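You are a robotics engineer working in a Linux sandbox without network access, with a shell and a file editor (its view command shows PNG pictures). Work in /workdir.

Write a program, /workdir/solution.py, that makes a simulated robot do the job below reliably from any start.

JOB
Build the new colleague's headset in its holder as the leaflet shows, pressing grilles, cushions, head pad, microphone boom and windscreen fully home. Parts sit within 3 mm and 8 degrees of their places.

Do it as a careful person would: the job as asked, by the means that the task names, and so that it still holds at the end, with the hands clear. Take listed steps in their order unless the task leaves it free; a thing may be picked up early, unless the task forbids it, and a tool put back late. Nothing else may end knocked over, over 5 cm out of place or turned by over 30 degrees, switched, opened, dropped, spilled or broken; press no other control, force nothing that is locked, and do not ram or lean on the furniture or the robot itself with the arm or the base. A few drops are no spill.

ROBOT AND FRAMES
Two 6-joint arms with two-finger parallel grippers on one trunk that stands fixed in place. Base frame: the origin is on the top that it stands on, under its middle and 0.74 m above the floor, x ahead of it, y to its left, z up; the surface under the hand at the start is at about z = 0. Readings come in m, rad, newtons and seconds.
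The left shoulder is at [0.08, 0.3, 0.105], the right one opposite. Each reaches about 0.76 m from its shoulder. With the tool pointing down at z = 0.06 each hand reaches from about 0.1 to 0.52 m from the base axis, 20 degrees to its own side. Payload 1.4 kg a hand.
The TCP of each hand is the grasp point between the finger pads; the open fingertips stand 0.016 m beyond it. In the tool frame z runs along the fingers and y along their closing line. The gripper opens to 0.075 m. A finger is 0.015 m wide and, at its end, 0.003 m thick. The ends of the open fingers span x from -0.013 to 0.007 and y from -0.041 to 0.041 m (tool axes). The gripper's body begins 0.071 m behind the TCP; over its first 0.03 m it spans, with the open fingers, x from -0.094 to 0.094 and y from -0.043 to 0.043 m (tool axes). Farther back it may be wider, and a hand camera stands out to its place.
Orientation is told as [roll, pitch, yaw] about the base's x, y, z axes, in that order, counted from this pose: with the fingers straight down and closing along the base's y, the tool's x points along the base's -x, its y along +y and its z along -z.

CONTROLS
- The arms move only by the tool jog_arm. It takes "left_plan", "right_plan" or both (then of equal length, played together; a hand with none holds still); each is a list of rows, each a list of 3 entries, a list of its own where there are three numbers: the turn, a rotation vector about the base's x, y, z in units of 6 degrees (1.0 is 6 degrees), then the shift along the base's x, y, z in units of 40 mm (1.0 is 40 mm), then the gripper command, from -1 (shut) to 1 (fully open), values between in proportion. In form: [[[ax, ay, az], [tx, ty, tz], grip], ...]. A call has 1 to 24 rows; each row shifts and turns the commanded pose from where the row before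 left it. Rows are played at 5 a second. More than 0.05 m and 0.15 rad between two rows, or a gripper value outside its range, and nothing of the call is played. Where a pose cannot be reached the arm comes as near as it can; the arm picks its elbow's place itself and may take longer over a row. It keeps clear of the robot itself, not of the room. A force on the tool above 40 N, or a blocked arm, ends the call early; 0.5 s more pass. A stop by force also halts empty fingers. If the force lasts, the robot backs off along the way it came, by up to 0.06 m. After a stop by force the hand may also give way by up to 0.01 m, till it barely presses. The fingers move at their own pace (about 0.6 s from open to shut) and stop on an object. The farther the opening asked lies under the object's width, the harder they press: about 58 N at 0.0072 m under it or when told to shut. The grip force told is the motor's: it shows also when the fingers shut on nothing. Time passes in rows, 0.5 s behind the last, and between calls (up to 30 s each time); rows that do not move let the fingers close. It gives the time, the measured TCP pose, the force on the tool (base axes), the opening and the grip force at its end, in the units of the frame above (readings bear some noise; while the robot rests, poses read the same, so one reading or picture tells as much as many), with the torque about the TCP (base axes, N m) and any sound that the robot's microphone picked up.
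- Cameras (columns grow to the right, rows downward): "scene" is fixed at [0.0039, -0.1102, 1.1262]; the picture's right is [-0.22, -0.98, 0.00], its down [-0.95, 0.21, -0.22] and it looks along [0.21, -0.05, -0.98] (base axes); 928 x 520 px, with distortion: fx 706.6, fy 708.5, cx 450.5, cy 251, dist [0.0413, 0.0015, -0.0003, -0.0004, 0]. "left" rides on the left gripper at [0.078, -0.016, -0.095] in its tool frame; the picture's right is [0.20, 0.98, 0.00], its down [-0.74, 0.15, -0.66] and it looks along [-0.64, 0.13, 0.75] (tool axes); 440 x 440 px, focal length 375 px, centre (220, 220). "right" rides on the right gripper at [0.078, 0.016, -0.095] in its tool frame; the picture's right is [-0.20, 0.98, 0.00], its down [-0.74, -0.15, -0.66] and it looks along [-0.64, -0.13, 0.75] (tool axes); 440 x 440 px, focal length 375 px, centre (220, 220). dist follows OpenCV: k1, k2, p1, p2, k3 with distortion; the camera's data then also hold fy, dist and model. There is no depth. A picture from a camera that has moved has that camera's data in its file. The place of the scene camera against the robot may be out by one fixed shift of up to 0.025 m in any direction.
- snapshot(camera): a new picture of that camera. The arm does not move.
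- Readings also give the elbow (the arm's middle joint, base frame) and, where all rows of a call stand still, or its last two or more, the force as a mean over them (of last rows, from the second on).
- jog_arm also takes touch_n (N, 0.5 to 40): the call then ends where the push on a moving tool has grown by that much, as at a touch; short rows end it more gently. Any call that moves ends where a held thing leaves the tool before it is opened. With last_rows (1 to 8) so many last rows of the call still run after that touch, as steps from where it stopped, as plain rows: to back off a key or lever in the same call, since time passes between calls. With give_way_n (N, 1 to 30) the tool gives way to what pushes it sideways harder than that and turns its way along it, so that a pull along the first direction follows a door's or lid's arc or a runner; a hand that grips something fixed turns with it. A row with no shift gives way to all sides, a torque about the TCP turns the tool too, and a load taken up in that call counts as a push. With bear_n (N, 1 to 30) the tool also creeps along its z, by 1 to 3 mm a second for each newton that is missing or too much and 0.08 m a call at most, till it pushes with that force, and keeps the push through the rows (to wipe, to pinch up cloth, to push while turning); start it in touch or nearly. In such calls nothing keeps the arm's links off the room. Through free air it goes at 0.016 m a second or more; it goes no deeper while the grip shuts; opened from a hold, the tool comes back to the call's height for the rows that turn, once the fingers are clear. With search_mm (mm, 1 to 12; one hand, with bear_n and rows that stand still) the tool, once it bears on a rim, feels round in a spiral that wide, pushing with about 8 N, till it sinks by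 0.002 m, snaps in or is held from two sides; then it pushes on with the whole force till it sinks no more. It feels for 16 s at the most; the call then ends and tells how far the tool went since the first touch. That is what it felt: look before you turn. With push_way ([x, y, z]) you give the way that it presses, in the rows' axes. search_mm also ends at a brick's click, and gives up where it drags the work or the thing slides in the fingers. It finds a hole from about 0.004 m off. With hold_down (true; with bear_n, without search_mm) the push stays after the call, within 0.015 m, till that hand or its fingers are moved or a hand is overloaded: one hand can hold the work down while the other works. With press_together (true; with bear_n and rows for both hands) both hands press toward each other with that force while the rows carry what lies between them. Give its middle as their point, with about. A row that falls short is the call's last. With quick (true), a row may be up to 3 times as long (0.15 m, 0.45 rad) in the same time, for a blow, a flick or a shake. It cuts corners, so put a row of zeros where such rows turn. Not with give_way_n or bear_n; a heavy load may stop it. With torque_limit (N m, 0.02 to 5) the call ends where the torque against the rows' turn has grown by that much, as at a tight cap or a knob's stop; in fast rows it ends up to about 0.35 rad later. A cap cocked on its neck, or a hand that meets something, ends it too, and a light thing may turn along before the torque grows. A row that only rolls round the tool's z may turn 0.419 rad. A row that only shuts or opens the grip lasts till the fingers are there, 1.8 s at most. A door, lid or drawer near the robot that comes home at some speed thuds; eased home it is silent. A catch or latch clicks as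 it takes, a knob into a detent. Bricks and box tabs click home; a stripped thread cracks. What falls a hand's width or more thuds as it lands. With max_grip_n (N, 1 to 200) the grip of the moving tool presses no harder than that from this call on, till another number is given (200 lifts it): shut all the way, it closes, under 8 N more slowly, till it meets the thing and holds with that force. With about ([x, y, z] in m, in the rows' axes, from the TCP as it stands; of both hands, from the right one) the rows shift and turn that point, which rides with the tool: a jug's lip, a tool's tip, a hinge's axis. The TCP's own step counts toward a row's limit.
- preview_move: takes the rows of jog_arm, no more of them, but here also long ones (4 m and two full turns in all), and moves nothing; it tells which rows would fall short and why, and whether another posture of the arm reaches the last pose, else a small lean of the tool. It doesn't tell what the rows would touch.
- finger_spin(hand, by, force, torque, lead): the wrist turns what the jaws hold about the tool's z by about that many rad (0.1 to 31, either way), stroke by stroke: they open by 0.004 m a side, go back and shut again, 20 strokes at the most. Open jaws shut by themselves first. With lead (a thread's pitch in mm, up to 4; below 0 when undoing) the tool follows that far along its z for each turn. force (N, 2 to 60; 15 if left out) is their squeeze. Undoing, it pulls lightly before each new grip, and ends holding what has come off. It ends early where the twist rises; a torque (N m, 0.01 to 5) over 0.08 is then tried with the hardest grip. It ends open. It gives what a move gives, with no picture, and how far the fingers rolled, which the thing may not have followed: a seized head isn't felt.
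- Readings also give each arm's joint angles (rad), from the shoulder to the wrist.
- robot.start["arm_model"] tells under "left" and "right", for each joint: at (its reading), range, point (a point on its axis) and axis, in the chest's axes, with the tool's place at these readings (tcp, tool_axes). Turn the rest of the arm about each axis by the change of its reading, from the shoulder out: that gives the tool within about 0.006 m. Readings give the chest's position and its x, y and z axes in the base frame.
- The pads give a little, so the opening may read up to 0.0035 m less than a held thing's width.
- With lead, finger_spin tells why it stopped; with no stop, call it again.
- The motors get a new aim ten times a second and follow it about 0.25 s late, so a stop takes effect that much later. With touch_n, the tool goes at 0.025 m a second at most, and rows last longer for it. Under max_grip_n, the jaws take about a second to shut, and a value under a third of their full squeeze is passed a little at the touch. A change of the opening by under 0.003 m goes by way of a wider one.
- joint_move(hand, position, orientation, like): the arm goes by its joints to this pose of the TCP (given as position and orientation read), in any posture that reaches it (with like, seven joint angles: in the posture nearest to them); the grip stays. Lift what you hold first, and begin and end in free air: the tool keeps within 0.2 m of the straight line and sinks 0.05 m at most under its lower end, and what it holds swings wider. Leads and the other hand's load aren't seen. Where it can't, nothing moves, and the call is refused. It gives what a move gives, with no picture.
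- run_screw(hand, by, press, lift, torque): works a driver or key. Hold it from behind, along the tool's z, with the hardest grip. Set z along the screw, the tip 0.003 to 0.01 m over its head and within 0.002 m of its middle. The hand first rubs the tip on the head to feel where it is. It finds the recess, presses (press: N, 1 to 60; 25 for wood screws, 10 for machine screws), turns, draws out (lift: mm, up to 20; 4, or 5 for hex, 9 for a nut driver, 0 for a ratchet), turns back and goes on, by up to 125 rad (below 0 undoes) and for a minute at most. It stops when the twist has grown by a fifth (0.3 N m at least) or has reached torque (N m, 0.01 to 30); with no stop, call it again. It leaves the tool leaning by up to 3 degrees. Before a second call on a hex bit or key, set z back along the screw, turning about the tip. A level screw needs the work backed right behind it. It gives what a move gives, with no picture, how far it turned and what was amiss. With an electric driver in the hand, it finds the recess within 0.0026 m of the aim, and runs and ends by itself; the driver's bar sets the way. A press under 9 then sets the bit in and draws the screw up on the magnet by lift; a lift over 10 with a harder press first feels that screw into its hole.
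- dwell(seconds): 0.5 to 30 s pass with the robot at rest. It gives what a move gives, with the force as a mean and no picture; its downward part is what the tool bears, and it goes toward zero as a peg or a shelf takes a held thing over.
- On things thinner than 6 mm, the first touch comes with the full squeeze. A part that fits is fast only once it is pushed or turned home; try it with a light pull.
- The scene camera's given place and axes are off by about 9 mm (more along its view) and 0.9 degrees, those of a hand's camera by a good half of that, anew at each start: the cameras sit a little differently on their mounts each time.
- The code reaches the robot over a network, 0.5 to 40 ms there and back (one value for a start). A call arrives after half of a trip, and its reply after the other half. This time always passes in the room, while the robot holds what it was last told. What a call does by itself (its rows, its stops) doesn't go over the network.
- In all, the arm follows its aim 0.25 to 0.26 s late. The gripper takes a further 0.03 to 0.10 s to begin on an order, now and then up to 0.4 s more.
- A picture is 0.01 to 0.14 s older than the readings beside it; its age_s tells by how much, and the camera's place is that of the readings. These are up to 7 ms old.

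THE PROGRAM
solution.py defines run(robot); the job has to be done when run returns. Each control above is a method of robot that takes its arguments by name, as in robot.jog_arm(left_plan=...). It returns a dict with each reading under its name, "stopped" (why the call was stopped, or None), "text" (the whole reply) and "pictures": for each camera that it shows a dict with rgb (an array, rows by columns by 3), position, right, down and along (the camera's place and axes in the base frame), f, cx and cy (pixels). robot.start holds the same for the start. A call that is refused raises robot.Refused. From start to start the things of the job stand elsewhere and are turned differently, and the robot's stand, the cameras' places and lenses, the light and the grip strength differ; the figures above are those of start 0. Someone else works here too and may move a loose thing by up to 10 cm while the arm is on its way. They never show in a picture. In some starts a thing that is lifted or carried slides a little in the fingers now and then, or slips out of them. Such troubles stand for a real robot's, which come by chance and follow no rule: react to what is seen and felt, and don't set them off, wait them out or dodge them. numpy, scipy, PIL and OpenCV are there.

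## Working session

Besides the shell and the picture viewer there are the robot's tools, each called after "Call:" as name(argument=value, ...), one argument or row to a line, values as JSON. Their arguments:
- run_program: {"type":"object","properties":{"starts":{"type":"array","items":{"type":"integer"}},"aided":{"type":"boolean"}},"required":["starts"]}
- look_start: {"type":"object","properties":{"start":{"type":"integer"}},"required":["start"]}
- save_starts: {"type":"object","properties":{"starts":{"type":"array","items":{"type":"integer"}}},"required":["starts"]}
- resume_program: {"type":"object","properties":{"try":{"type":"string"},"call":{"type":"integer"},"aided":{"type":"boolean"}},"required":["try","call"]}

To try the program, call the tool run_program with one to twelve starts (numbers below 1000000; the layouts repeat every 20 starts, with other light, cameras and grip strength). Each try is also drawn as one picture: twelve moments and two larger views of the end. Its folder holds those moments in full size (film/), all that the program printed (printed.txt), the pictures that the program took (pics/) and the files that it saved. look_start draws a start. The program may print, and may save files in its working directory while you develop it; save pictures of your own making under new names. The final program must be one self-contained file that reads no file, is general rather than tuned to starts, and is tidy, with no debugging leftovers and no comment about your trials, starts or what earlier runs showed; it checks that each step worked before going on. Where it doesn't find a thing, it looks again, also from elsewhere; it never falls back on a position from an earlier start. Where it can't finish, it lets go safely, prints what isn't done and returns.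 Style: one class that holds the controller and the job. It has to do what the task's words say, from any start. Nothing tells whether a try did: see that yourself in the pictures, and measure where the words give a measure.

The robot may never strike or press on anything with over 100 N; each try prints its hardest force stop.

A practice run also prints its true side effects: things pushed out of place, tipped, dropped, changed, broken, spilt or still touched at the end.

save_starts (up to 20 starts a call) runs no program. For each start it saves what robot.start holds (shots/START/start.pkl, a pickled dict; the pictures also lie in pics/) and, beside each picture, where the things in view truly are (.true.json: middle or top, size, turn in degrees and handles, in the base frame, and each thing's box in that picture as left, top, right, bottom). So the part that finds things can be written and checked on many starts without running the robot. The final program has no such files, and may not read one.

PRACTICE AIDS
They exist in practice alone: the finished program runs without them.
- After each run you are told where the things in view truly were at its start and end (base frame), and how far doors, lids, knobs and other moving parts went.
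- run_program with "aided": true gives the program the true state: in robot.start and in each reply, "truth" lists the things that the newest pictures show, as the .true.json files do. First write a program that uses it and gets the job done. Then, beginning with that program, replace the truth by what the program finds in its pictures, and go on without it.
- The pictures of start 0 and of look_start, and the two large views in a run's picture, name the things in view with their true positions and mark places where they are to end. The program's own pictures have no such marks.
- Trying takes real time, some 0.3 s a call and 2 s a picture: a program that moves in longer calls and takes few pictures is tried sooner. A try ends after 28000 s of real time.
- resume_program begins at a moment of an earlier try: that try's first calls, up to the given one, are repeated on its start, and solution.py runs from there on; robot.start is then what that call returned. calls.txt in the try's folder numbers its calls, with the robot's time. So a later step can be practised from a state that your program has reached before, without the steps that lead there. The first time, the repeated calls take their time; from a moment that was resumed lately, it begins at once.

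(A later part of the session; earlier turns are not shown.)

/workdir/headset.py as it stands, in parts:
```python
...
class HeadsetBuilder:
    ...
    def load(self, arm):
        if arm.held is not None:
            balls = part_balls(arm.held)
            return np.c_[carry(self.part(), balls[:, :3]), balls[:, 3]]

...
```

```bash
cd /workdir && cat src/3_pictures.py
```

```text
# ---------------------------------------------------------------- pictures

def view_of(picture):
    axes = Rotation.from_matrix(np.c_[picture["right"], picture["down"], picture["along"]]).as_matrix()
    rgb = picture["rgb"].astype(np.float32)
    return Record(rgb=rgb, f=np.array([picture["f"], picture.get("fy", picture["f"])]),
                  centre=np.array([picture["cx"], picture["cy"]]) - 0.5, k=picture.get("dist", [0])[0],
                  camera=pose(picture["position"], axes), hidden=np.zeros(rgb.shape[:2], bool), colours=None)


def pixels(view, points):
    """Pixels of points given in the camera's frame."""
    u = points[..., :2] / np.maximum(points[..., 2:], 0.01)
    return u * (1 + view.k * np.minimum((u * u).sum(-1, keepdims=True), 1)) * view.f + view.centre


def grown(mask, by):
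    return cv2.dilate(mask.astype(np.uint8), np.ones((2 * by + 1,) * 2, np.uint8)) > 0


def paint(view, shape, T):
    """Per pixel the highest layer of a shape that stands at T in the camera's frame."""
    image = np.zeros(view.hidden.shape, np.uint8)
    for p in sorted(shape, key=lambda p: p.layer):
        seen = carry(T, p.points)
        if seen[:, 2].max() > 0.01:
            uv = np.clip(pixels(view, seen), -3000, 3000)
            cv2.fillConvexPoly(image, cv2.convexHull(np.int32(np.round(uv * 16))), int(p.layer), shift=4)
    return image


def colours(view):
    """Masks of the colours in a picture, judged against the bluish table around each pixel."""
    if view.colours is None:
        r, g, b = np.log(cv2.GaussianBlur(view.rgb, (0, 0), 0.7) + 6).transpose(2, 0, 1)
        mix = np.dstack([r - b, g - (r + b) / 2, (r + g + b) / 3])
        some = mix[::4, ::4][mix[::4, ::4, 2] >= min(3.9, mix[::4, ::4, 2].max())]
        table = np.median(some[some[:, 0] <= np.percentile(some[:, 0], 15)], 0)
        small = cv2.resize(mix - table, None, fx=0.25, fy=0.25, interpolation=cv2.INTER_AREA).astype(np.float32)
        around = np.zeros_like(small)
        for tolerance in (0.12, 0.07, 0.07, 0.07):
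            weight = (abs(small - around) < (tolerance, 0.07, 0.7)).all(2).astype(np.float32)
            near, far = ([cv2.GaussianBlur(v, (0, 0), blur) for v in (small * weight[..., None], weight)]
                         for blur in (4, 15))
            around = (near[0] + 0.05 * far[0]) / (near[1] + 0.05 * far[1] + 1e-5)[..., None]
        warm, green, light = (mix - table - cv2.resize(around, mix.shape[1::-1])).transpose(2, 0, 1)
        masks = {"table": (abs(warm) < 0.11) & (abs(green) < 0.08) & (light > -0.7),
                 "green": green > 0.15, "blue": warm < -0.2, "dark": light < -0.4,
                 "orange": (warm > 0.65) & (green > -0.12 - 0.1 * warm),
                 "red": (warm > 0.5) & (green < -0.12 - 0.1 * warm),
                 "grey": (warm > 0.11) & (warm < 0.55) & (abs(green) < 0.12) & (abs(light + 0.1) < 0.5),
                 "pale": (warm > 0.15) & (warm < 0.75) & (abs(green) < 0.12) & (light > -0.55)}
        masks["thing"], masks["plain"] = ~masks["table"], ~grown(~masks["blue"], 2)
        masks["blue"], masks["by red"] = ~grown(~grown(masks["blue"], 3), 3), masks["thing"] & grown(masks["red"], 60)
        view.colours = {**masks, **{"not " + k: ~v for k, v in masks.items()},
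                        **{"near " + k: grown(masks[k], 1) for k in ("dark", "thing")}}
    return view.colours


def shows(view, colour, points):
    """For points in the base frame: 1 where the picture has this colour, 0 where not, NaN where it can't tell."""
    seen = (points - view.camera[:3, 3]) @ view.camera[:3, :3]
    uv = np.round(pixels(view, seen)).astype(int)
    u, v = np.moveaxis(np.clip(uv, 0, np.array(view.hidden.shape[::-1]) - 1), -1, 0)
    blind = (u != uv[..., 0]) | (v != uv[..., 1]) | (seen[..., 2] < 0.03) | view.hidden[v, u]
    return np.where(blind, np.nan, colours(view)[colour][v, u])


def match(view, marks, places, least, unseen=0.5, top=0.0):
    """How well a picture shows marks at places (rows of x, y, z, yaw); what falls under least gets 0.
    What should lie around a thing is, behind it, looked for over its top."""
    score, live, eye = np.ones(len(places)), np.arange(len(places)), view.camera[:3, 3]
    for colour, points in marks:
        x, y, z, yaw = places[live].T[..., None]
        c, s, (px, py, pz) = np.cos(yaw), np.sin(yaw), points.T * MM
        px, py = c * px - s * py, s * px + c * py
        if top and colour.startswith(("table", "not")):
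            pz = np.where(px * (x - eye[0]) + py * (y - eye[1]) > 0, top, pz)
        seen = shows(view, colour, np.stack([x + px, y + py, z + pz], -1))
        share = np.nan_to_num(seen, nan=unseen).mean(1)
        score[live] *= np.nan_to_num(seen, nan=0.85).mean(1) ** 2 if colour == "table" else share
        live = live[score[live] >= least]
    return score * (score >= least)


def peaks(places, score, radius):
    """The separate best places, each as the mean of the nearly as good ones around it, with its score."""
    places, score, found = places[score > 0], score[score > 0], []
    while len(score):
        best = score.argmax()
        off = places - places[best]
        off[:, 3] = (off[:, 3] + np.pi) % (2 * np.pi) - np.pi
        near = np.hypot(*off[:, :2].T) < radius
        x, y, z, yaw = places[best] + off[near & (score > 0.9 * score[best]) & (abs(off[:, 3]) < 0.4)].mean(0)
        found.append((flat(x, y, yaw, z), score[best]))
        places, score = places[~near], score[~near]
    return found


def spot(view, marks, cells, yaws, least, z=0.0, top=0.0):
    """The poses where a picture shows these marks. The first mark is looked for over the given cells."""
    colour, points = marks[0]
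    key = points.mean(0) * MM
    cells = cells[shows(view, "thing" if len(yaws) == 1 else colour, cells + (z + key[2]) * UP + (
        points[0] * MM - key) * (len(yaws) == 1)) == 1]
    places = (cells[:, None] - carry(spun(2, yaws), [key * (1, 1, 0)])[:, 0] + z * UP).reshape(-1, 3)
    places = np.c_[places, np.tile(yaws, len(cells))]
    return peaks(places, match(view, marks, places, least, top=top), 0.035)


def spot_parts(view, kind, cells, least):
    long = kind.size[0] > 2 * kind.size[1]
    if long:
        cells = cells[np.nansum(shows(view, "table", cells[:, None] + ring(32, count=4) * MM), 1) >= 2]
    return spot(view, kind.marks, cells, kind.yaws if long else np.zeros(1), least, kind.rest, kind.size[2] - kind.rest)


# ---------------------------------------------------------------- fitting outlines

AROUND = np.r_[[(0, 0, 0)], ring(3.5, count=6)] * MM


def outline(view, shape, T):
    """Visible points on the outlines of a shape at T in the camera's frame, with their outward normals."""
    eye = inverse(T)[:3, 3]
    shape = [p for p in shape if p.facing is None or
             np.dot(p.facing[0], eye - p.points[0]) > p.facing[1] * np.linalg.norm(eye - p.points[0])]
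    found = [np.zeros((0, 9))]
    for p in shape:
        seen = carry(T, p.points)
        if p.tone is None or seen[:, 2].min() < 0.015:
            continue
        uv = pixels(view, seen)
        a = cv2.convexHull(uv.astype(np.float32), returnPoints=False).ravel()
        b = np.roll(a, -1)
        run = uv[b] - uv[a]
        length = np.hypot(*run.T) + 1e-9
        ends = np.cumsum(length)
        s = np.arange(1.5, min(ends[-1], 4000) * (ends[-1] > 10), 3)
        k = np.searchsorted(ends, s)
        t = 1 - (ends[k] - s) / length[k]
        t = (t * seen[a[k], 2] / (t * seen[a[k], 2] + (1 - t) * seen[b[k], 2]))[:, None]
        found.append(np.c_[p.points[a[k]] * (1 - t) + p.points[b[k]] * t, run[k, ::-1] * (1, -1) / length[k, None],
                           np.tile((*TONES[p.tone], p.layer), (len(k), 1))])
    found = np.vstack(found)
    uv = pixels(view, carry(T, found[:, :3]))
    inside = ((uv > 4) & (uv < np.array(view.hidden.shape[::-1]) - 5)).all(1)
    found, uv, layers = found[inside], uv[inside], paint(view, shape, T)
    inner, outer = (tuple(np.int32(np.round(uv + side * found[:, 3:5])).T[::-1]) for side in (-1, 2))
    found = found[(layers[inner] <= found[:, 8]) & (layers[outer] < found[:, 8]) & ~view.hidden[inner]]
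    return Record(points=found[:, :3], normal=found[:, 3:5], tone=found[:, 5:8])


def nearest_edges(view, uv, edge, width):
    """For each outline point the offset along its normal to the likeliest edge in the picture, and its worth."""
    reach = int(np.clip(2.5 * width, 3, 30))
    s = np.arange(-2 * reach - 5, 2 * reach + 6) / 2
    across = (uv[:, None] + s[None, :, None] * edge.normal[:, None]).astype(np.float32)
    along = (edge.normal[:, None, ::-1] * (1, -1)).astype(np.float32)
    colour = sum(cv2.remap(view.rgb, across + k * along, None, cv2.INTER_LINEAR, borderMode=cv2.BORDER_REPLICATE)
                 for k in (-1, 0, 1)) / 3
    glossy = (edge.tone == TONES["blue"]).all(1)
    colour[glossy] = grey_opening(colour[glossy], (1, 9, 1))  # wipes out thin highlights
    tone = np.einsum("nsc,nc->ns", np.log(colour + 10), edge.tone)
    gate = np.where(edge.tone.any(1)[:, None], np.clip((tone[:, :-10] - tone[:, 10:]) / 0.2, 0, 1), 0.7)
    level = (colour[:, :-10] + colour[:, 10:]).mean(2) / 2 + 25
    slope, s = np.linalg.norm(colour[:, 6:-4] - colour[:, 4:-6], axis=2) / level, s[6:-6]
    left, mid, right = slope[:, :-2], slope[:, 1:-1], slope[:, 2:]
    worth = (mid >= left) * (mid > right) * gate[:, 1:-1] * mid ** 2 / (mid ** 2 + 0.12 ** 2)
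    best = (worth * np.sqrt(mid) * np.exp(-0.5 * (s / width) ** 2)).argmax(1)
    left, mid, right, worth = (v[np.arange(len(best)), best] for v in (left, mid, right, worth))
    return s[best] + np.clip(0.25 * (right - left) / np.maximum(2 * mid - left - right, 1e-6), -.5, .5), worth


def fit(view, shape, guess, prior, start, widths):
    """Fits a shape's outline to a picture, in the camera's frame. prior is the covariance of a nudge of guess,
    widths are the rounds' search widths in pixels. Gives the pose, what the picture tells of it and the
    share of the outline that lies on edges."""
    T, stiffness = start, np.linalg.inv(prior)
    for width in widths:
        edge = outline(view, shape, T)
        if len(edge.points) < 12:
            return Record(pose=T, information=np.zeros((6, 6)), support=0.0, count=0, surprise=0.0)
        lever = edge.points @ T[:3, :3].T
        seen = lever + T[:3, 3]
        across = edge.normal * view.f / seen[:, 2:]
        pull = np.c_[across, -(across * seen[:, :2]).sum(1) / seen[:, 2]]
        J = np.c_[pull, np.cross(lever, pull)]
        offset, worth = nearest_edges(view, pixels(view, seen), edge, width)
        away, step = step_between(guess, T), np.zeros(6)
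        for scale in (width, 0.7 * width, 0.5 * width):
            weight = worth / (1 + ((offset - J @ step) / scale) ** 2) ** 2 / (2 + width ** 2)
            information = J.T @ (J * weight[:, None])
            step = np.linalg.solve(information + stiffness, J.T @ (weight * offset) - stiffness @ away)
        T = nudge(T, step)
    hit = worth * np.exp(-0.5 * ((offset - J @ step) / 0.8) ** 2)
    return Record(pose=T, information=information, support=hit.sum() / (len(hit) + 8), count=len(hit),
                  surprise=(away + step) @ stiffness @ (away + step))


def edge_doubt(view, shape, T):
    """The covariance that edges lying a little off give to the fitted pose of a shape near T."""
    points = carry(T, np.vstack([p.points for p in shape]))
    ray, radius = points.mean(0), np.linalg.norm(np.ptp(points, axis=0)) / 3
    share = 0.3 * np.linalg.norm(ray) / view.f[0] / radius
    return spread(0.00015, share) + np.outer(*[np.r_[ray * share, 0, 0, 0]] * 2)


def best_fit(view, shape, guess, prior, starts, first_width):
    """The best fit from several starting poses."""
    widths = np.geomspace(max(first_width, 2), 1.3, 3 + int(first_width / 3))
    found = max((fit(view, shape, guess, prior, start, widths) for start in starts), key=lambda f: f.support)
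    return fit(view, shape, guess, prior, found.pose, (1.2, 1.2))


def free_fit(view, shape, T, doubt, first_width):
    """Fits a shape near T in the base frame, where the covariance doubt is given too."""
    back = inverse(view.camera)
    axes = np.kron(np.eye(2), back[:3, :3])
    return best_fit(view, shape, back @ T, axes @ doubt @ axes.T, [back @ T], first_width)


def laid_flat(view, T, height):
    """A pose in the camera's frame as the level pose at this height that looks the same."""
    T, eye = view.camera @ T, view.camera[:3, 3]
    return flat(*(eye + (T[:3, 3] - eye) * (height - eye[2]) / (T[2, 3] - eye[2]))[:2], heading(T), height)


def fit_part(view, kind, T):
    """Fits a part that was spotted at T, whichever way it is turned. Its score also asks for table around it."""
    def tried(start):
        found = free_fit(view, kind.shape, start, spread((0.006, 0.006, 0.004), (0.03, 0.03, 0.3)),
                         0.004 * view.f[0] / distance(view.camera, T))
        body = paint(view, kind.shape, found.pose) > 0
        around = grown(body, 4) & ~grown(body, 2) & ~view.hidden
        table, apart = (colours(view)[colour][around].sum() / (around.sum() + 1)
                        for colour in ("table", "not " + kind.marks[0][0]))
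        found.score = found.support * apart * (1 + table) / 2 * (found.count + 8) / (found.count + 20)
        found.shown = np.isfinite(shows(view, "table", carry(view.camera @ found.pose, part_balls(kind)[:, :3]))).mean()
        found.shown *= (body & ~view.hidden).sum() / (body.sum() + 1)
        return found

    fits = [tried(T @ spun(2, yaw)) for yaw in ([0] if kind.size[0] > 2 * kind.size[1] else kind.yaws)]
    best = max(fits, key=lambda f: f.score)
    if 0.12 < best.support < 0.55:
        fits += map(tried, shifted(laid_flat(view, best.pose, kind.rest), 2 * AROUND))
    return max(fits, key=lambda f: f.score)


# ---------------------------------------------------------------- parts that lie anyhow

def spot_blobs(view, kind, cells):
    marks = [(kind.tint, ring(min(0.3 * kind.size[1] / MM, 7), 8)), ("table", ring(kind.size[0] / 2 / MM + 14))]
    return spot(view, marks, cells, [0], 0.4)


def edge_map(view, known):
    """By the direction of its normal (in eight steps) and by pixel: whether an edge other than the known runs near."""
    rgb = cv2.GaussianBlur(view.rgb, (0, 0), 0.8)
    dy, dx = np.gradient(rgb, axis=(0, 1)) / (rgb.mean(2, keepdims=True) + 25)
    slope = ((dx + 1j * dy) ** 2).sum(2)
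    worth = abs(slope) / (abs(slope) + 0.06 ** 2) * ~known
    maps = [worth * np.maximum(np.cos(np.angle(slope) - k * np.pi / 4), 0) ** 3 for k in range(8)]
    maps = [cv2.blur(cv2.dilate(edges, np.ones((6, 6))), (3, 3)) for edges in maps]
    return np.pad(np.where(view.hidden, 0.4, maps), ((0, 0), (1, 1), (1, 1)), constant_values=0.4)


def coloured_cells(views, kind, cells):
    """Those cells around which two or more views show a part's colour."""
    count, hits = np.zeros((2, len(cells)))
    for view in views:
        seen = shows(view, kind.tint, cells[:, None] + ring(0.38 * kind.size[1], count=6) @ view.camera[:3, :3].T)
        count, hits = count + np.isfinite(seen).sum(1), hits + np.nansum(seen, 1)
    return cells[(count > 8) & (hits > 0.55 * count)]


def attitudes(kind):
    """Turns about a part's core: those that give its outline all its looks, and those that hardly change these."""
    pitch, flips = min(15, 0.5 / kind.size[0]), spun(1, np.radians(HALF_TURN))
    axes = []
    for rise in np.radians(np.arange(0, 91, pitch)):
        span = 360 if rise else 180
        yaws = np.linspace(0, span * DEG, 1 + int(span * np.cos(rise) / pitch), endpoint=False)
        axes.append(spun(2, yaws) @ spun(1, -rise))
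    axes = np.vstack(axes)
    if kind.lying:
        return (axes[:, None] @ flips).reshape(-1, 4, 4), flips
    if kind.round:
        return axes @ spun(1, np.pi / 2), (flips[:, None] @ spun(2, kind.yaws)).reshape(-1, 4, 4)
    return ((axes[:, None] @ spun(0, np.radians([0, 30, 60]))).reshape(-1, 4, 4),
            (flips[:, None] @ spun(0, np.radians([0, 90, 180, 270]))).reshape(-1, 4, 4))


def rough_poses(views, kind, cells):
    """Poses of a part's core, at some of these cells, whose outline lies on edges in all views; the best first."""
    hull = [piece(carry(inverse(kind.core), kind.hull) / MM, "any", 1)]
    turns, found = attitudes(kind)[0], []
    scores = np.ones((len(turns), len(cells)), np.float32)
    for view in views:
        back, bare = inverse(view.camera), Record(**{**vars(view), "hidden": np.zeros_like(view.hidden)})
        seen = carry(back, cells).astype(np.float32)
        middle = np.average(seen, 0, np.isfinite(shows(view, "table", cells)) + 1e-9)
        for score, R in zip(scores, back[:3, :3] @ turns[:, :3, :3]):
            edge = outline(bare, hull, pose(middle, R))
            some = np.linspace(0, len(edge.points), 20 * (len(edge.points) > 0), endpoint=False).astype(int)
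            way = np.round(np.arctan2(*edge.normal[some].T[::-1]) * 8 / np.pi).astype(int) % 8
            uv = pixels(view, seen[:, None] + np.float32(edge.points[some] @ R.T))
            uv = np.clip(uv + 1.5, 0, len(view.rgb) + 1).astype(int)
            score *= view.edges[way, uv[..., 1], uv[..., 0]].sum(1) / 20 + 0.1
    best = np.argpartition(-scores, min(600, scores.size - 1), None)[:600]
    for turn_number, cell in zip(*np.unravel_index(best[(-scores.flat[best]).argsort()], scores.shape)):
        T = shifted(turns[turn_number], cells[cell])
        near = [other for other in found if distance(T, other) < 0.015]
        if len(near) < 4 and all(np.linalg.norm(step_between(T, other) * (60, 60, 60, 2, 2, 2)) > 1 for other in near):
            found.append(T)
    return found


def likeness(view, kind, T):
    """The share of the points on a part at T that show their due colours, on the face where it is least."""
    shares = [1.0]
    for colour, points, facing in kind.faces:
        points = carry(T, points * MM)
        toward = view.camera[:3, 3] - points.mean(0)
        if facing is None or T[:3, :3] @ facing @ toward > 0.4 * np.linalg.norm(toward):
            shares.append(np.nan_to_num(shows(view, colour, points), nan=0.8).mean())
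    return min(shares)


def fit_in_views(views, kind, T):
    """Fits a part near T to several views at once. Its score counts how much of its outline agrees beyond chance."""
    for width in (6, 3):
        doubt, fits = spread(0.0007 * width, 0.03 * width), []
        for view in views:
            fits.append(free_fit(view, kind.shape, T, doubt, width))
            axes = np.kron(np.eye(2), view.camera[:3, :3])
            doubt = np.linalg.inv(np.linalg.inv(doubt) + axes @ fits[-1].information @ axes.T) + spread(0.0015, 0.02)
            T = view.camera @ fits[-1].pose
    score = sum(f.count * (f.support * (0.2 + 0.8 * likeness(view, kind, view.camera @ f.pose)) - 0.22)
                for f, view in zip(fits, views))
    return Record(kind=kind, pose=T, score=score, sure=True)
```

```bash
cd /workdir && cat rs.sh tr.sh atlib.py mkstate.py pics.py; ls runs | tail -15
```

```text
grep -E "TOSS|DROP|LOCATE|SALVAGE|LETGO|BACK False|CHECK False|PLAY CUT|< (pick|mount) False|> (drag|poke)" runs/$1/trace.txt | sed -e 's/  */ /g; s/\. / /g; s/\.\]/]/g; s/LOCATE [a-z ]*/L /' | awk -v a=${2:-0} -v z=${3:-99999} '{n=substr($1,2)+0} n>=a&&n<=z' | cut -c1-150
#!/bin/sh
# tr.sh RUN first last : compact trace
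awk -v a=${2:-0} -v z=${3:-99999} '{n=substr($1,2)+0} n>=a&&n<=z' runs/$1/trace.txt | grep -v "learn see_held ok\|learn see_holder ok\|< glance\|< search\|> search\|STATE\|> line_up\|> push_home\|< line_up True\|> check" | sed 's/  */ /g; s/hand out of reach, approached as far as the arm can//' | cut -c1-150 | awk '/> glance/{g=g" "$1; next} {if(g!=""){print "glance" g; g=""} print} END{if(g!="")print "glance" g}'
from devrun import *
from devview import *
import headset as H, io, os
def at(run,call):
    R=Replay('runs/'+run); b=traced(H,R,io.StringIO())(R); restore(b,f'runs/{run}/at{call}.state'); R.calls=R.all[:call]; return b
if __name__=='__main__':
    b=at('033_start29',68); arm=b.arms[0]
    v=b.look(arm); v=b.blank_known(v,arm)
    table = shows(v, "table", TABLE); seen=~np.isnan(table)
    sp=spot_parts(v,BATTERY,TABLE[seen],0.01); print([(T[:3,3],s) for T,s in sp])
    for T,s in sp[:2]:
        f=fit_part(v,BATTERY,T); print(f.support,f.score,f.shown,f.count)
    im=classes(v); im[v.hidden]//=2
    if os.path.exists('v/a.png'): os.remove('v/a.png')
    cv2.imwrite('v/a.png',np.hstack([gam(v.rgb.astype(np.uint8)[...,::-1].copy()),im]))
"""python3 mkstate.py RUN call...: replays a try with the code it ran and saves the builder's state before the call after these."""
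import sys,io,os,importlib.util
folder='/workdir/runs/'+sys.argv[1]; calls=sorted(map(int,sys.argv[2:]))
spec=importlib.util.spec_from_file_location('headset',folder+'/headset_used.py'); H=importlib.util.module_from_spec(spec); sys.modules['headset']=H; spec.loader.exec_module(H)
from devrun import *
class R2(Replay):
    def __getattr__(s,name):
        f=Replay.__getattr__(s,name)
        def g(**kw):
            if len(s.calls) in calls: dump(s.b,folder+'/at%d'%len(s.calls))
            if len(s.calls)>=calls[-1]: raise SystemExit
            return f(**kw)
        return g
R=R2(folder); os.chdir('/tmp'); R.b=traced(H,R,io.StringIO())(R)
R.b.build()
if len(R.calls) in calls: dump(R.b,folder+'/at%d'%len(R.calls))
"""python3 pics.py RUN half call call...: the hand pictures at or after these calls, turned upright, cropped round the fingertips."""
import pickle,sys,os
from devrun import piclist
from tools import *
f=sys.argv[1]; h=int(sys.argv[2]); st,c=pickle.load(open(f+'/calls.pkl','rb')); P=piclist(f,c); ks=sorted(P); ims=[]
for k in sys.argv[3:]:
    k=min([j for j in ks if j>=int(k)] or [ks[-1]]); im=gam(cv2.imread(P[k]))
    if 'scene' not in P[k]: im=im[::-1,::-1]; y=min(245,440-h); im=im[y-h:y+h,220-h:220+h]
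    im=cv2.resize(im,(330,330),interpolation=cv2.INTER_CUBIC); cv2.putText(im,str(k),(3,14),0,.5,(0,255,0),1); ims.append(im)
if os.path.exists('v/a.png'): os.remove('v/a.png')
montage(ims,min(4,len(ims)),'v/a.png')
044_start50
044_start51
045_start44
046_start52
046_start53
046_start54
046_start55
046_start56
046_start57
046_start58
046_start59
046_start63
046_start65
046_start69
046_start72
```

```bash
cd /workdir && ./tr.sh 046_start55 395 500 | head -60; grep -n "GRILLE *=" -A12 src/2_shapes.py; cat runs/046_start55/printed.txt | tail
```

```text
glance [400] [406] [414] [420] [424] [429] [434] [437] [445] [450]
[452] HEARD pop
glance [453] [456] [463] [469] [473] [477] [480] [483] [488] [491] [494]
158:GRILLE = part_kind(
159-    "grille", (51, 51, 10), grille_shape(),
160-    [("grey", ring(20, 10)), ("table", ring(37)), ("thing", ring(8, 10)), ("not orange", ring(8, 10))],
161-    (0, 0, 7.5), 51, range(0, 60, 15), ANY_TURN)
162-CUSHION = part_kind(
163-    "cushion", (58, 58, 26),
164-    [piece(lathe([(28.7, 0), (29, 4), (29, 18), (28.3, 22), (25.7, 25), (22, 26)]), "dark", 1),
165-     piece(ring(26, count=48), "any", 2, (-UP, 0.2))],
166-    [("dark", ring(22, 20)), ("table", ring(47)), ("not dark", ring(36))], (0, 0, 14), 58, spins=ANY_TURN)
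167-PAD = part_kind(
168-    "head pad", (52, 23, 24),
169-    [piece(box((-25.6, 25.6), (0, 11.5), (21.5, 24)), "any", 2),
170-     piece(box((-25.6, 25.6), (8.4, 11.5), (1, 24)), "any", 2),
Stopped: no grille was found within reach. Not mounted: grille, cushion, cushion, head pad, microphone boom, windscreen
cpu 131
```

```bash
cd /workdir && sed -n 150,325p src/2_shapes.py
```

```text
    [("blue", ring(4, 7)), ("table", ring(24))], (-2, 0, 10), 13, range(0, 180, 20), HALF_TURN)
SPEAKER = part_kind(
    "speaker", (36, 36, 11),
    [piece(lathe([(18, .9), (18, 9.3), (17.5, 11)]), "any", 1),
     piece(ring(15.6, 11.2, count=48), "orange", 2, (UP, 0.1)),
     piece(ring(17.2, count=48), "any", 2, (-UP, 0.1))],
    [("orange", np.r_[ring(6, 11), ring(12, 11)]), ("not orange", ring(20, 11)), ("table", ring(31))],
    (0, 0, 10), 36, spins=ANY_TURN)
GRILLE = part_kind(
    "grille", (51, 51, 10), grille_shape(),
    [("grey", ring(20, 10)), ("table", ring(37)), ("thing", ring(8, 10)), ("not orange", ring(8, 10))],
    (0, 0, 7.5), 51, range(0, 60, 15), ANY_TURN)
CUSHION = part_kind(
    "cushion", (58, 58, 26),
    [piece(lathe([(28.7, 0), (29, 4), (29, 18), (28.3, 22), (25.7, 25), (22, 26)]), "dark", 1),
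     piece(ring(26, count=48), "any", 2, (-UP, 0.2))],
    [("dark", ring(22, 20)), ("table", ring(47)), ("not dark", ring(36))], (0, 0, 14), 58, spins=ANY_TURN)
PAD = part_kind(
    "head pad", (52, 23, 24),
    [piece(box((-25.6, 25.6), (0, 11.5), (21.5, 24)), "any", 2),
     piece(box((-25.6, 25.6), (8.4, 11.5), (1, 24)), "any", 2),
     piece(box((-25.6, 25.6), (0, 11.5), (24,)), "any", 3, (UP, 0.1)),
     piece(rounded_box((-26, 26), (-11.5, 2.5), (0, 23.6), 3.6), "red", 2)],
    [("red", line((-20, 20), -6, 22)), ("not red", line((-20, 20), 6, 24)), ("thing", line((-20, 20), 6, 24)),
     ("table", np.r_[line((-24, 24), (-30, 30), 0), box((-42, 42), (-8, 8), (0,))])],
    (0, 0, 13), 23, ANY_TURN, sides=HALF_TURN)
BOOM = part_kind(
    "microphone boom", (129, 12, 12),
    [piece(lathe([(1.7, 50.4), (1.7, 61.3), (0.6, 63.7)], axis=0, sides=16), "warm", 1),
     piece(lathe([(3.8, 22.4), (5.9, 26.2), (5.9, 50.4)], axis=0, sides=24), "dark", 2),
     piece(lathe([(3.1, -43.3), (3.1, 22.4)], axis=0, sides=16), "warm", 2),
     piece(lathe([(4.1, -66.4), (6, -64), (6, -46.3), (4, -43.3)], axis=0, sides=24), "warm", 2)],
    [("dark", line((29, 47), 0, 0)), ("table", line((-60, 50), (-17, 17), -3)), ("near thing", line((-60, 10), 0, 0)),
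     ("not dark", line((-60, -44), 0, 2)), ("table", box((-78, 76), (-4, 4), (-3,)))],
    (34, 0, 0.5), 12, range(0, 360, 5), ANY_ROLL, HALF_TURN, lying=True)
WINDSCREEN = part_kind(
    "windscreen", (30, 23, 23),
    [piece(lathe([(3.2, -15), (6.8, -13), (9.4, -10), (10.8, -6), (11.2, -1), (10.8, 5), (10.5, 10), (8.8, 14.2)],
                 axis=0, sides=32), "orange", 1),
     piece(lathe([(6, 14.2)], axis=0, sides=24), "dark", 2, ((1, 0, 0), 0.25))],
    [("orange", ring(6, 2)), ("not orange", ring(20)), ("table", ring(29, -8))],
    (0, 0, -2), 22.5, range(0, 360, 30), ANY_ROLL, HALF_TURN, lying=True)
KINDS = (BOARD, BATTERY, SPEAKER, GRILLE, CUSHION, PAD, BOOM, WINDSCREEN)

# What tells a part however it lies: its tint, and the colours at points on it with the way that these face
# (None: every way).
BOARD.tint, BOARD.faces = "green", [("green", ring(3, 5), None)]
BATTERY.tint, BATTERY.faces = "blue", [
    ("blue", line((-8, 8), 0, 5.5), None), ("not plain", line((-8, 8), 0, 11), UP), ("plain", line((-8, 8), 0, 0), -UP),
    *[("plain", line((-8, 8), 6.5 * k, 5.5), (0, k, 0)) for k in (-1, 1)]]
SPEAKER.tint, SPEAKER.faces = "thing", [
    ("thing", ring(12, 5), None), ("orange", ring(10, 11), UP), ("not orange", ring(10), -UP)]
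GRILLE.tint, GRILLE.faces = "thing", [
    ("thing", ring(18, 5), None), ("not orange", ring(8, 5), None),
    ("not dark", ring(21, 10), UP), ("not dark", ring(22), -UP)]
CUSHION.tint, CUSHION.faces = "dark", [("dark", ring(20, 18), None)]
PAD.tint, PAD.faces = "by red", [
    ("red", line((-20, 20), -11.5, 12), (0, -1, 0)), ("not red", line((-20, 20), 11.5, 12), (0, 1, 0)),
    ("red", line((-20, 20), -5, 24), UP), ("not red", line((-20, 20), 6, 24), UP), ("red", line((-20, 20), -5, 0), -UP)]
BOOM.tint, BOOM.faces = "dark", [("dark", line((29, 47), 0, 0), None), ("not dark", line((-60, -48), 0, 0), None)]
WINDSCREEN.tint, WINDSCREEN.faces = "orange", [("orange", line((-8, 8), 0, 0), None)]


def slant(kind, T):
    """By how much a part at T is tipped from the way it should lie."""
    return np.arccos(np.clip(np.hypot(T[..., 0, 0], T[..., 1, 0]) if kind.lying else T[..., 2, 2], -1, 1))


def lies_flat(kind, T):
    return slant(kind, T) < 0.2 and abs(T[2, 3] - kind.rest) < 0.008


def grips_anyhow(kind, T):
    """For each way in which the fingers may close on a part that lies anyhow at T: its width, the grips and their cost,
    which is low for a deep, upright grip from which the hand can turn the part right."""
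    ways = np.roll(ring(1, count=24), int(kind.lying), 1) if kind.round or kind.lying else np.r_[np.eye(3), -np.eye(3)]
    heights, tilts = np.arange(0, 0.007, 0.002), np.radians(np.arange(-48, 49, 6))
    for way in ways[abs(ways @ T[2, :3]) < 0.6]:
        x, y, z = T[:3, :3] @ way
        level = pose((T @ kind.core)[:3, 3]) @ spun(2, np.arctan2(-x, y)) @ spun(0, np.arcsin(z))
        tools = level @ pose(np.outer(heights, UP))[:, None] @ spun(1, tilts) @ DOWN @ pose(-PADS)
        after = slant(kind, spun(1, tilts)[:, None, None] @ DOWN @ inverse(tools) @ T).min(0)
        cost = 2 * after + 1 + tools[..., 2, 2] + 50 * heights[:, None] + abs(z)
        width = kind.width if kind.round or kind.lying else kind.size @ abs(way)
        yield width, (inverse(T) @ tools).reshape(-1, 4, 4), cost.ravel()


def build_step(kind, place, stroke, forces, poke=None, yaw=0, way=-UP, lean=45, leeway=20, wobble=0):
    """place, yaw: a part's seat in the holder's frame; stroke, way: how far and which way it goes in; forces: the
    pushes (N) to try in turn; lean: how far the hand may lean there; leeway: how far the part may have slid in the
    fingers; wobble: by how much a stuck part is rocked. Parts that snap in have a poke: where on them the
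    fingertips can press, and how far apart."""
    x, y, z = np.array(place) * MM
    return Record(kind=kind, seat=flat(x, y, yaw * DEG, z), stroke=stroke * MM, way=np.array(way, float), forces=forces,
                  snaps=poke is not None, poke=poke and np.array(poke) * MM, lean=lean * DEG, leeway=leeway * MM,
                  wobble=wobble * DEG)


GENTLY, FIRMLY, PATIENTLY = (0, 2, 4), (0, 3, 6, 9, 12, 15, 18, 21), (0, 3, 5, *[7] * 5, *[10] * 6)
STEPS = [build_step(BOARD, (0, CUP, 34), 3, GENTLY, yaw=90, lean=12, leeway=3),
         build_step(BATTERY, (0, -CUP, 34), 3, GENTLY, yaw=90, lean=12, leeway=3),
         *[build_step(SPEAKER, (0, y, 46), 4, GENTLY, lean=26) for y in (CUP, -CUP)],
         *[build_step(GRILLE, (0, y, 50), 7, FIRMLY, (0, 0, 10, 6)) for y in (CUP, -CUP)],
         *[build_step(CUSHION, (0, y, 44.3), 16, FIRMLY, (0, 0, 26, 42)) for y in (CUP, -CUP)],
         build_step(PAD, (147.2, 0, 32), 19.5, FIRMLY, (0, 5, 24, 4), yaw=-90),
         build_step(BOOM, (-97.2, CUP, 37), 13.5, FIRMLY, (-71, 0, -4, 2), way=(1, 0, 0), lean=62),
         build_step(WINDSCREEN, (-159, CUP, 37), 20, PATIENTLY, (-19, 0, -4, 2), way=(1, 0, 0), wobble=4.5)]


# ---------------------------------------------------------------- room taken by things

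def solid(T, size, rounding=0.0):
    """A box around T whose upright edges are rounded."""
    return Record(back=inverse(T), half=np.array(size) / 2 - (rounding, rounding, 0), rounding=rounding)


TRUNK = [solid(pose(), (0.11, 0.11, 0.16), 0.055), solid(pose((-0.04, 0, 0.3)), (0.14, 0.07, 0.5))]
FOOT_PLATE = np.array([80, 205, 6])

# The headset's frame in detail, in the holder's frame: walls, posts and floors of the cups, the socket and the band.
FRAME_SOLIDS = [solid(T @ pose((x * MM, 0, 0)), np.multiply(size, MM), rounding * MM) for side in (-1, 1)
                for x, size, rounding, angles in ((23.9, (3.2, 9, 100), 0, range(0, 360, 20)),
                                                  (0, (66, 66, 74), 33, [0]),
                                                  (27, (3.6, 10, 88), 0, range(0, 360, 20)),
                                                  (20, (5, 5, 100), 0, range(45, 360, 90)))
                for T in flat(0, side * CUP * MM, np.radians(angles))]
FRAME_SOLIDS += [solid(pose((-0.036, CUP * MM, 0)), (0.022, 0.015, 0.087))]
FRAME_SOLIDS += [solid(flat(*(a + b) / 2, np.arctan2(*(b - a)[::-1])), (np.linalg.norm(b - a), 0.005, 0.103))
                 for a, b in zip(BAND * MM, BAND[1:] * MM)]


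def part_solid(kind, T):
    return solid(T @ kind.middle, kind.size, kind.size[0] / 2 * kind.round)


def gaps(solids, points):
    """The distance of each point from the nearest solid."""
    least = np.full(points.shape[:-1], 1.0)
    for s in solids:
        x, y, z = np.moveaxis(abs(points @ s.back[:3, :3].T + s.back[:3, 3]) - s.half, -1, 0)
        side = np.hypot(np.maximum(x, 0), np.maximum(y, 0)) + np.minimum(np.maximum(x, y), 0) - s.rounding
        least = np.minimum(least, np.hypot(np.maximum(side, 0), np.maximum(z, 0)) + np.minimum(np.maximum(side, z), 0))
    return least


def hand_balls(side, opening):
    """Balls (x, y, z, radius) in the tool's frame: those of the fingers, and those of the rest of the hand."""
    rows = ((4.5, -4.5, 2, 14.5, 1.5), (4.5, -10, 3, 9, 2), (4, -15, 4, 3, 2.4), (3.5, -20, 4, -4, 2.8),
            (3, -25, 5, -11, 3.4), (2, -31, 4, -18, 4.6), (2, -36, 5, -26, 6), (1, -45, 4, -35, 8),
            (0, -56, 4, -45, 10))
    finger = np.array([(x, radius + opening / 2 / MM, z, radius) for front, back, count, z, thick in rows
                       for x, radius in np.linspace((front, thick), (back, max(1.5, thick / 2)), count)]) * MM
    body = [(x, y, -78, 22) for x in (-78, -44, -10) for y in (-24, 24)]
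    body += [(78, 16 * side, -95, 27), (35, 8 * side, -112, 14), (-44, 0, -120, 40), (-44, 0, -165, 40)]
    return np.r_[finger, finger * (1, -1, 1, 1)], np.array(body) * MM


def link_balls(points):
    """Balls along an arm's links, from the foot to the wrist, given the points on its joints' axes."""
    shares = ((-0.7, 0), (0, 0.2, 0.4, 0.6, 0.8), (0, 0.25, 0.5, 0.75), (0, 1))
    centres = [points[..., a, :] * (1 - t) + points[..., a + 1, :] * t for a, ts in enumerate(shares) for t in ts]
    return np.stack(centres, -2), np.array([42, 48, 52, 35, 35, 35, 40, 50, 45, 42, 42, 45, 42]) * MM


def arm_balls(model, side, q):
    """Centres and radii of the balls that make up a whole arm, the fingers as one."""
    state, body = forward(model, q), np.r_[hand_balls(side, 0)[1], [(-0.015, 0, -0.025, 0.05)]]
    links, radii = link_balls(state.points)
    return np.r_[links, carry(state.tool, body[:, :3])], np.r_[radii, body[:, 3]]


def part_balls(kind):
    radius = kind.size[1:].min() / 2
    spans = [np.linspace(-1, 1, int(np.ceil(half / radius))) * (half - radius) for half in kind.size / 2]
    centres = carry(kind.middle, box(*spans))
    return np.c_[centres, np.full(len(centres), radius)]
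```

```bash
cd /workdir && ./tr.sh 046_start55 330 400 | head -40; sed -n '445,456p' runs/046_start55/calls.txt | cut -c1-250; cat calls.py | head -30
```

```text
glance [332] [336] [341] [348] [351] [356] [362] [365] [370] [373] [379] [384] [389] [393] [400]
445 679.5 s snapshot
446 680.2 s preview_move
447 685.5 s jog_arm
448 686.8 s jog_arm
449 686.8 s snapshot
450 687.8 s snapshot
451 688.5 s preview_move
452 692.8 s jog_arm
453 692.8 s snapshot
454 693.2 s preview_move
455 695.3 s jog_arm
456 695.3 s snapshot
import pickle,numpy as np,sys
st,c=pickle.load(open('runs/%s/calls.pkl'%sys.argv[1],'rb'))
for i in range(int(sys.argv[2])-1,int(sys.argv[3])):
    n,k,r=c[i]
    if n!='jog_arm': continue
    h='right' if 'right_plan' in k else 'left'; rows=k[h+'_plan']
    print(i+1,h[0],len(rows),'cmd %.1f'%((rows[0][2]+1)*37.5),r['t'],r[h+'_position'],r[h+'_orientation'],'w',r[h+'_gripper_width'],r[h+'_gripper_force'],r[h+'_ft_force'],r.get('heard',''))
```

```bash
cd /workdir && python3 calls.py 046_start55 436 460; python3 - <<'E'
import pickle
st,c=pickle.load(open('runs/046_start55/calls.pkl','rb'))
for i,(n,k,r) in enumerate(c):
    if r.get('heard'): print(i+1,n,r['heard'])
print(c[451][2]['text'])
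E
./tr.sh 046_start55 200 332 | tail -30
```

```text
436 r 21 cmd 75.0 663.3 [0.4779, -0.0178, 0.0749] [-0.012, -0.424, 0.702] w 0.0751 0.0 [0.0, -0.6, 0.6] 
439 r 24 cmd 75.0 669.5 [0.1802, -0.4717, 0.1969] [-0.003, -0.447, -0.967] w 0.0751 0.1 [0.8, 0.1, 0.6] 
440 r 3 cmd 75.0 670.6 [0.1695, -0.471, 0.1951] [-0.003, -0.443, -1.006] w 0.0751 0.0 [0.6, -0.5, 0.0] 
442 l 24 cmd 75.0 675.9 [0.4346, 0.4207, 0.1777] [0.208, 0.171, -1.305] w 0.0748 0.2 [-0.6, 0.0, -0.5] 
443 l 12 cmd 75.0 678.8 [0.5144, 0.3216, 0.1441] [0.018, 0.286, -2.021] w 0.0748 0.1 [-1.3, 0.1, -0.9] 
447 l 24 cmd 75.0 685.5 [0.1349, -0.1756, 0.0939] [-0.044, -0.698, -2.011] w 0.0748 0.0 [1.2, -1.5, 0.9] 
448 l 4 cmd 75.0 686.8 [0.1108, -0.1791, 0.0945] [-0.098, -0.719, -1.993] w 0.0748 0.1 [-0.3, -0.6, 0.9] 
452 l 19 cmd 75.0 692.8 [0.3626, 0.0196, 0.0737] [0.007, 0.286, -2.716] w 0.0748 0.0 [-0.2, -0.4, 1.0] pop
455 l 8 cmd 75.0 695.3 [0.2633, 0.1281, 0.0759] [-0.019, 0.309, -2.368] w 0.0748 0.1 [1.4, -0.5, 0.1] 
458 l 24 cmd 75.0 701.5 [0.26, 0.4001, 0.1534] [0.197, -0.203, -0.129] w 0.0748 0.0 [-1.0, -0.6, -1.5] 
459 l 16 cmd 75.0 705.2 [0.1704, 0.47, 0.1957] [-0.01, -0.447, 1.009] w 0.0748 0.1 [-1.1, 1.2, -1.0] 
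259 jog_arm snap
452 jog_arm pop
[236] learn see_part ok sup 0.54 n 366 surp 2 [ 1. -0.6 -0.8 0.2 2.3 -2.4]
[238] learn see_part ok sup 0.54 n 359 surp 1 [ 0.9 -0.3 -0.8 -0.4 2.5 -1.8]
[240] learn see_part ok sup 0.55 n 366 surp 1 [ 0.6 -0.5 -0.6 0.3 1.7 -1.6]
[242] learn see_part ok sup 0.54 n 368 surp 0 [-0.2 -0. -0.4 0.2 -0.2 0.2]
[244] learn see_part ok sup 0.54 n 360 surp 1 [ 0.7 -0. -0.4 -0.7 1.9 -0.7]
[247] < pick True
[247] > mount right grille
[250] work True [ 0.7 -0.7 27.4 -2.5 -5.9 6.7] w 50.0
[252] work True [ 0.1 -0.8 10.7 -2. -0.7 -1.9] w 50.0
[254] work True [-1.7 -0.5 9.4 -3. 10. -9.2] w 50.0
[256] work True [-1.2 -1. 8.5 -7.5 12.5 1.3] w 50.0
[258] work True [ 0.5 -0.1 8.3 -3. 3.8 -0.7] w 50.0
[259] HEARD snap
[259] press 0 F [1. 0.5 0.3]
[259] < push_home True
[263] BACK True stayed 0.24 came 0.15 moved 7.4 w 58.1
[265] CHECK True grille 0.62 [0.2 0.1 0. ]
[265] < mount True
[265] < carry_out None
[265] > carry_out grille
glance [265]
[265] > calibrate left
[271] learn see_fingers WIDE 0.03 sup 0.75 n 223 surp 2 [ 6.7 1.2 -1.8 5.8 2.4 2.4]
[271] learn see_holder WIDE 0.26 sup 0.62 n 790 surp 8 [ 4.5 4.8 -4. -11.4 6.4 -68.9]
[274] learn see_fingers ok sup 0.55 n 205 surp 0 [-0. -0. -0. 0.5 1.2 0.4]
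[278] learn see_fingers WIDE 0.75 sup 0.75 n 244 surp 0 [-0. -0.1 -0.3 1. -0.1 0.7]
[278] learn see_holder WIDE 0.35 sup 0.57 n 648 surp 4 [-2.1 3.6 -1. -1.1 -2.5 -9.4]
[281] learn see_fingers WIDE 0.72 sup 0.72 n 223 surp 0 [ 0. 0. 0. 0.5 -0.3 0.5]
[281] < calibrate True
glance [284] [288] [297] [301] [308] [314] [317] [320] [327] [332]Traceback (most recent call last):
  File "<stdin>", line 5, in <module>
KeyError: 'text'
```

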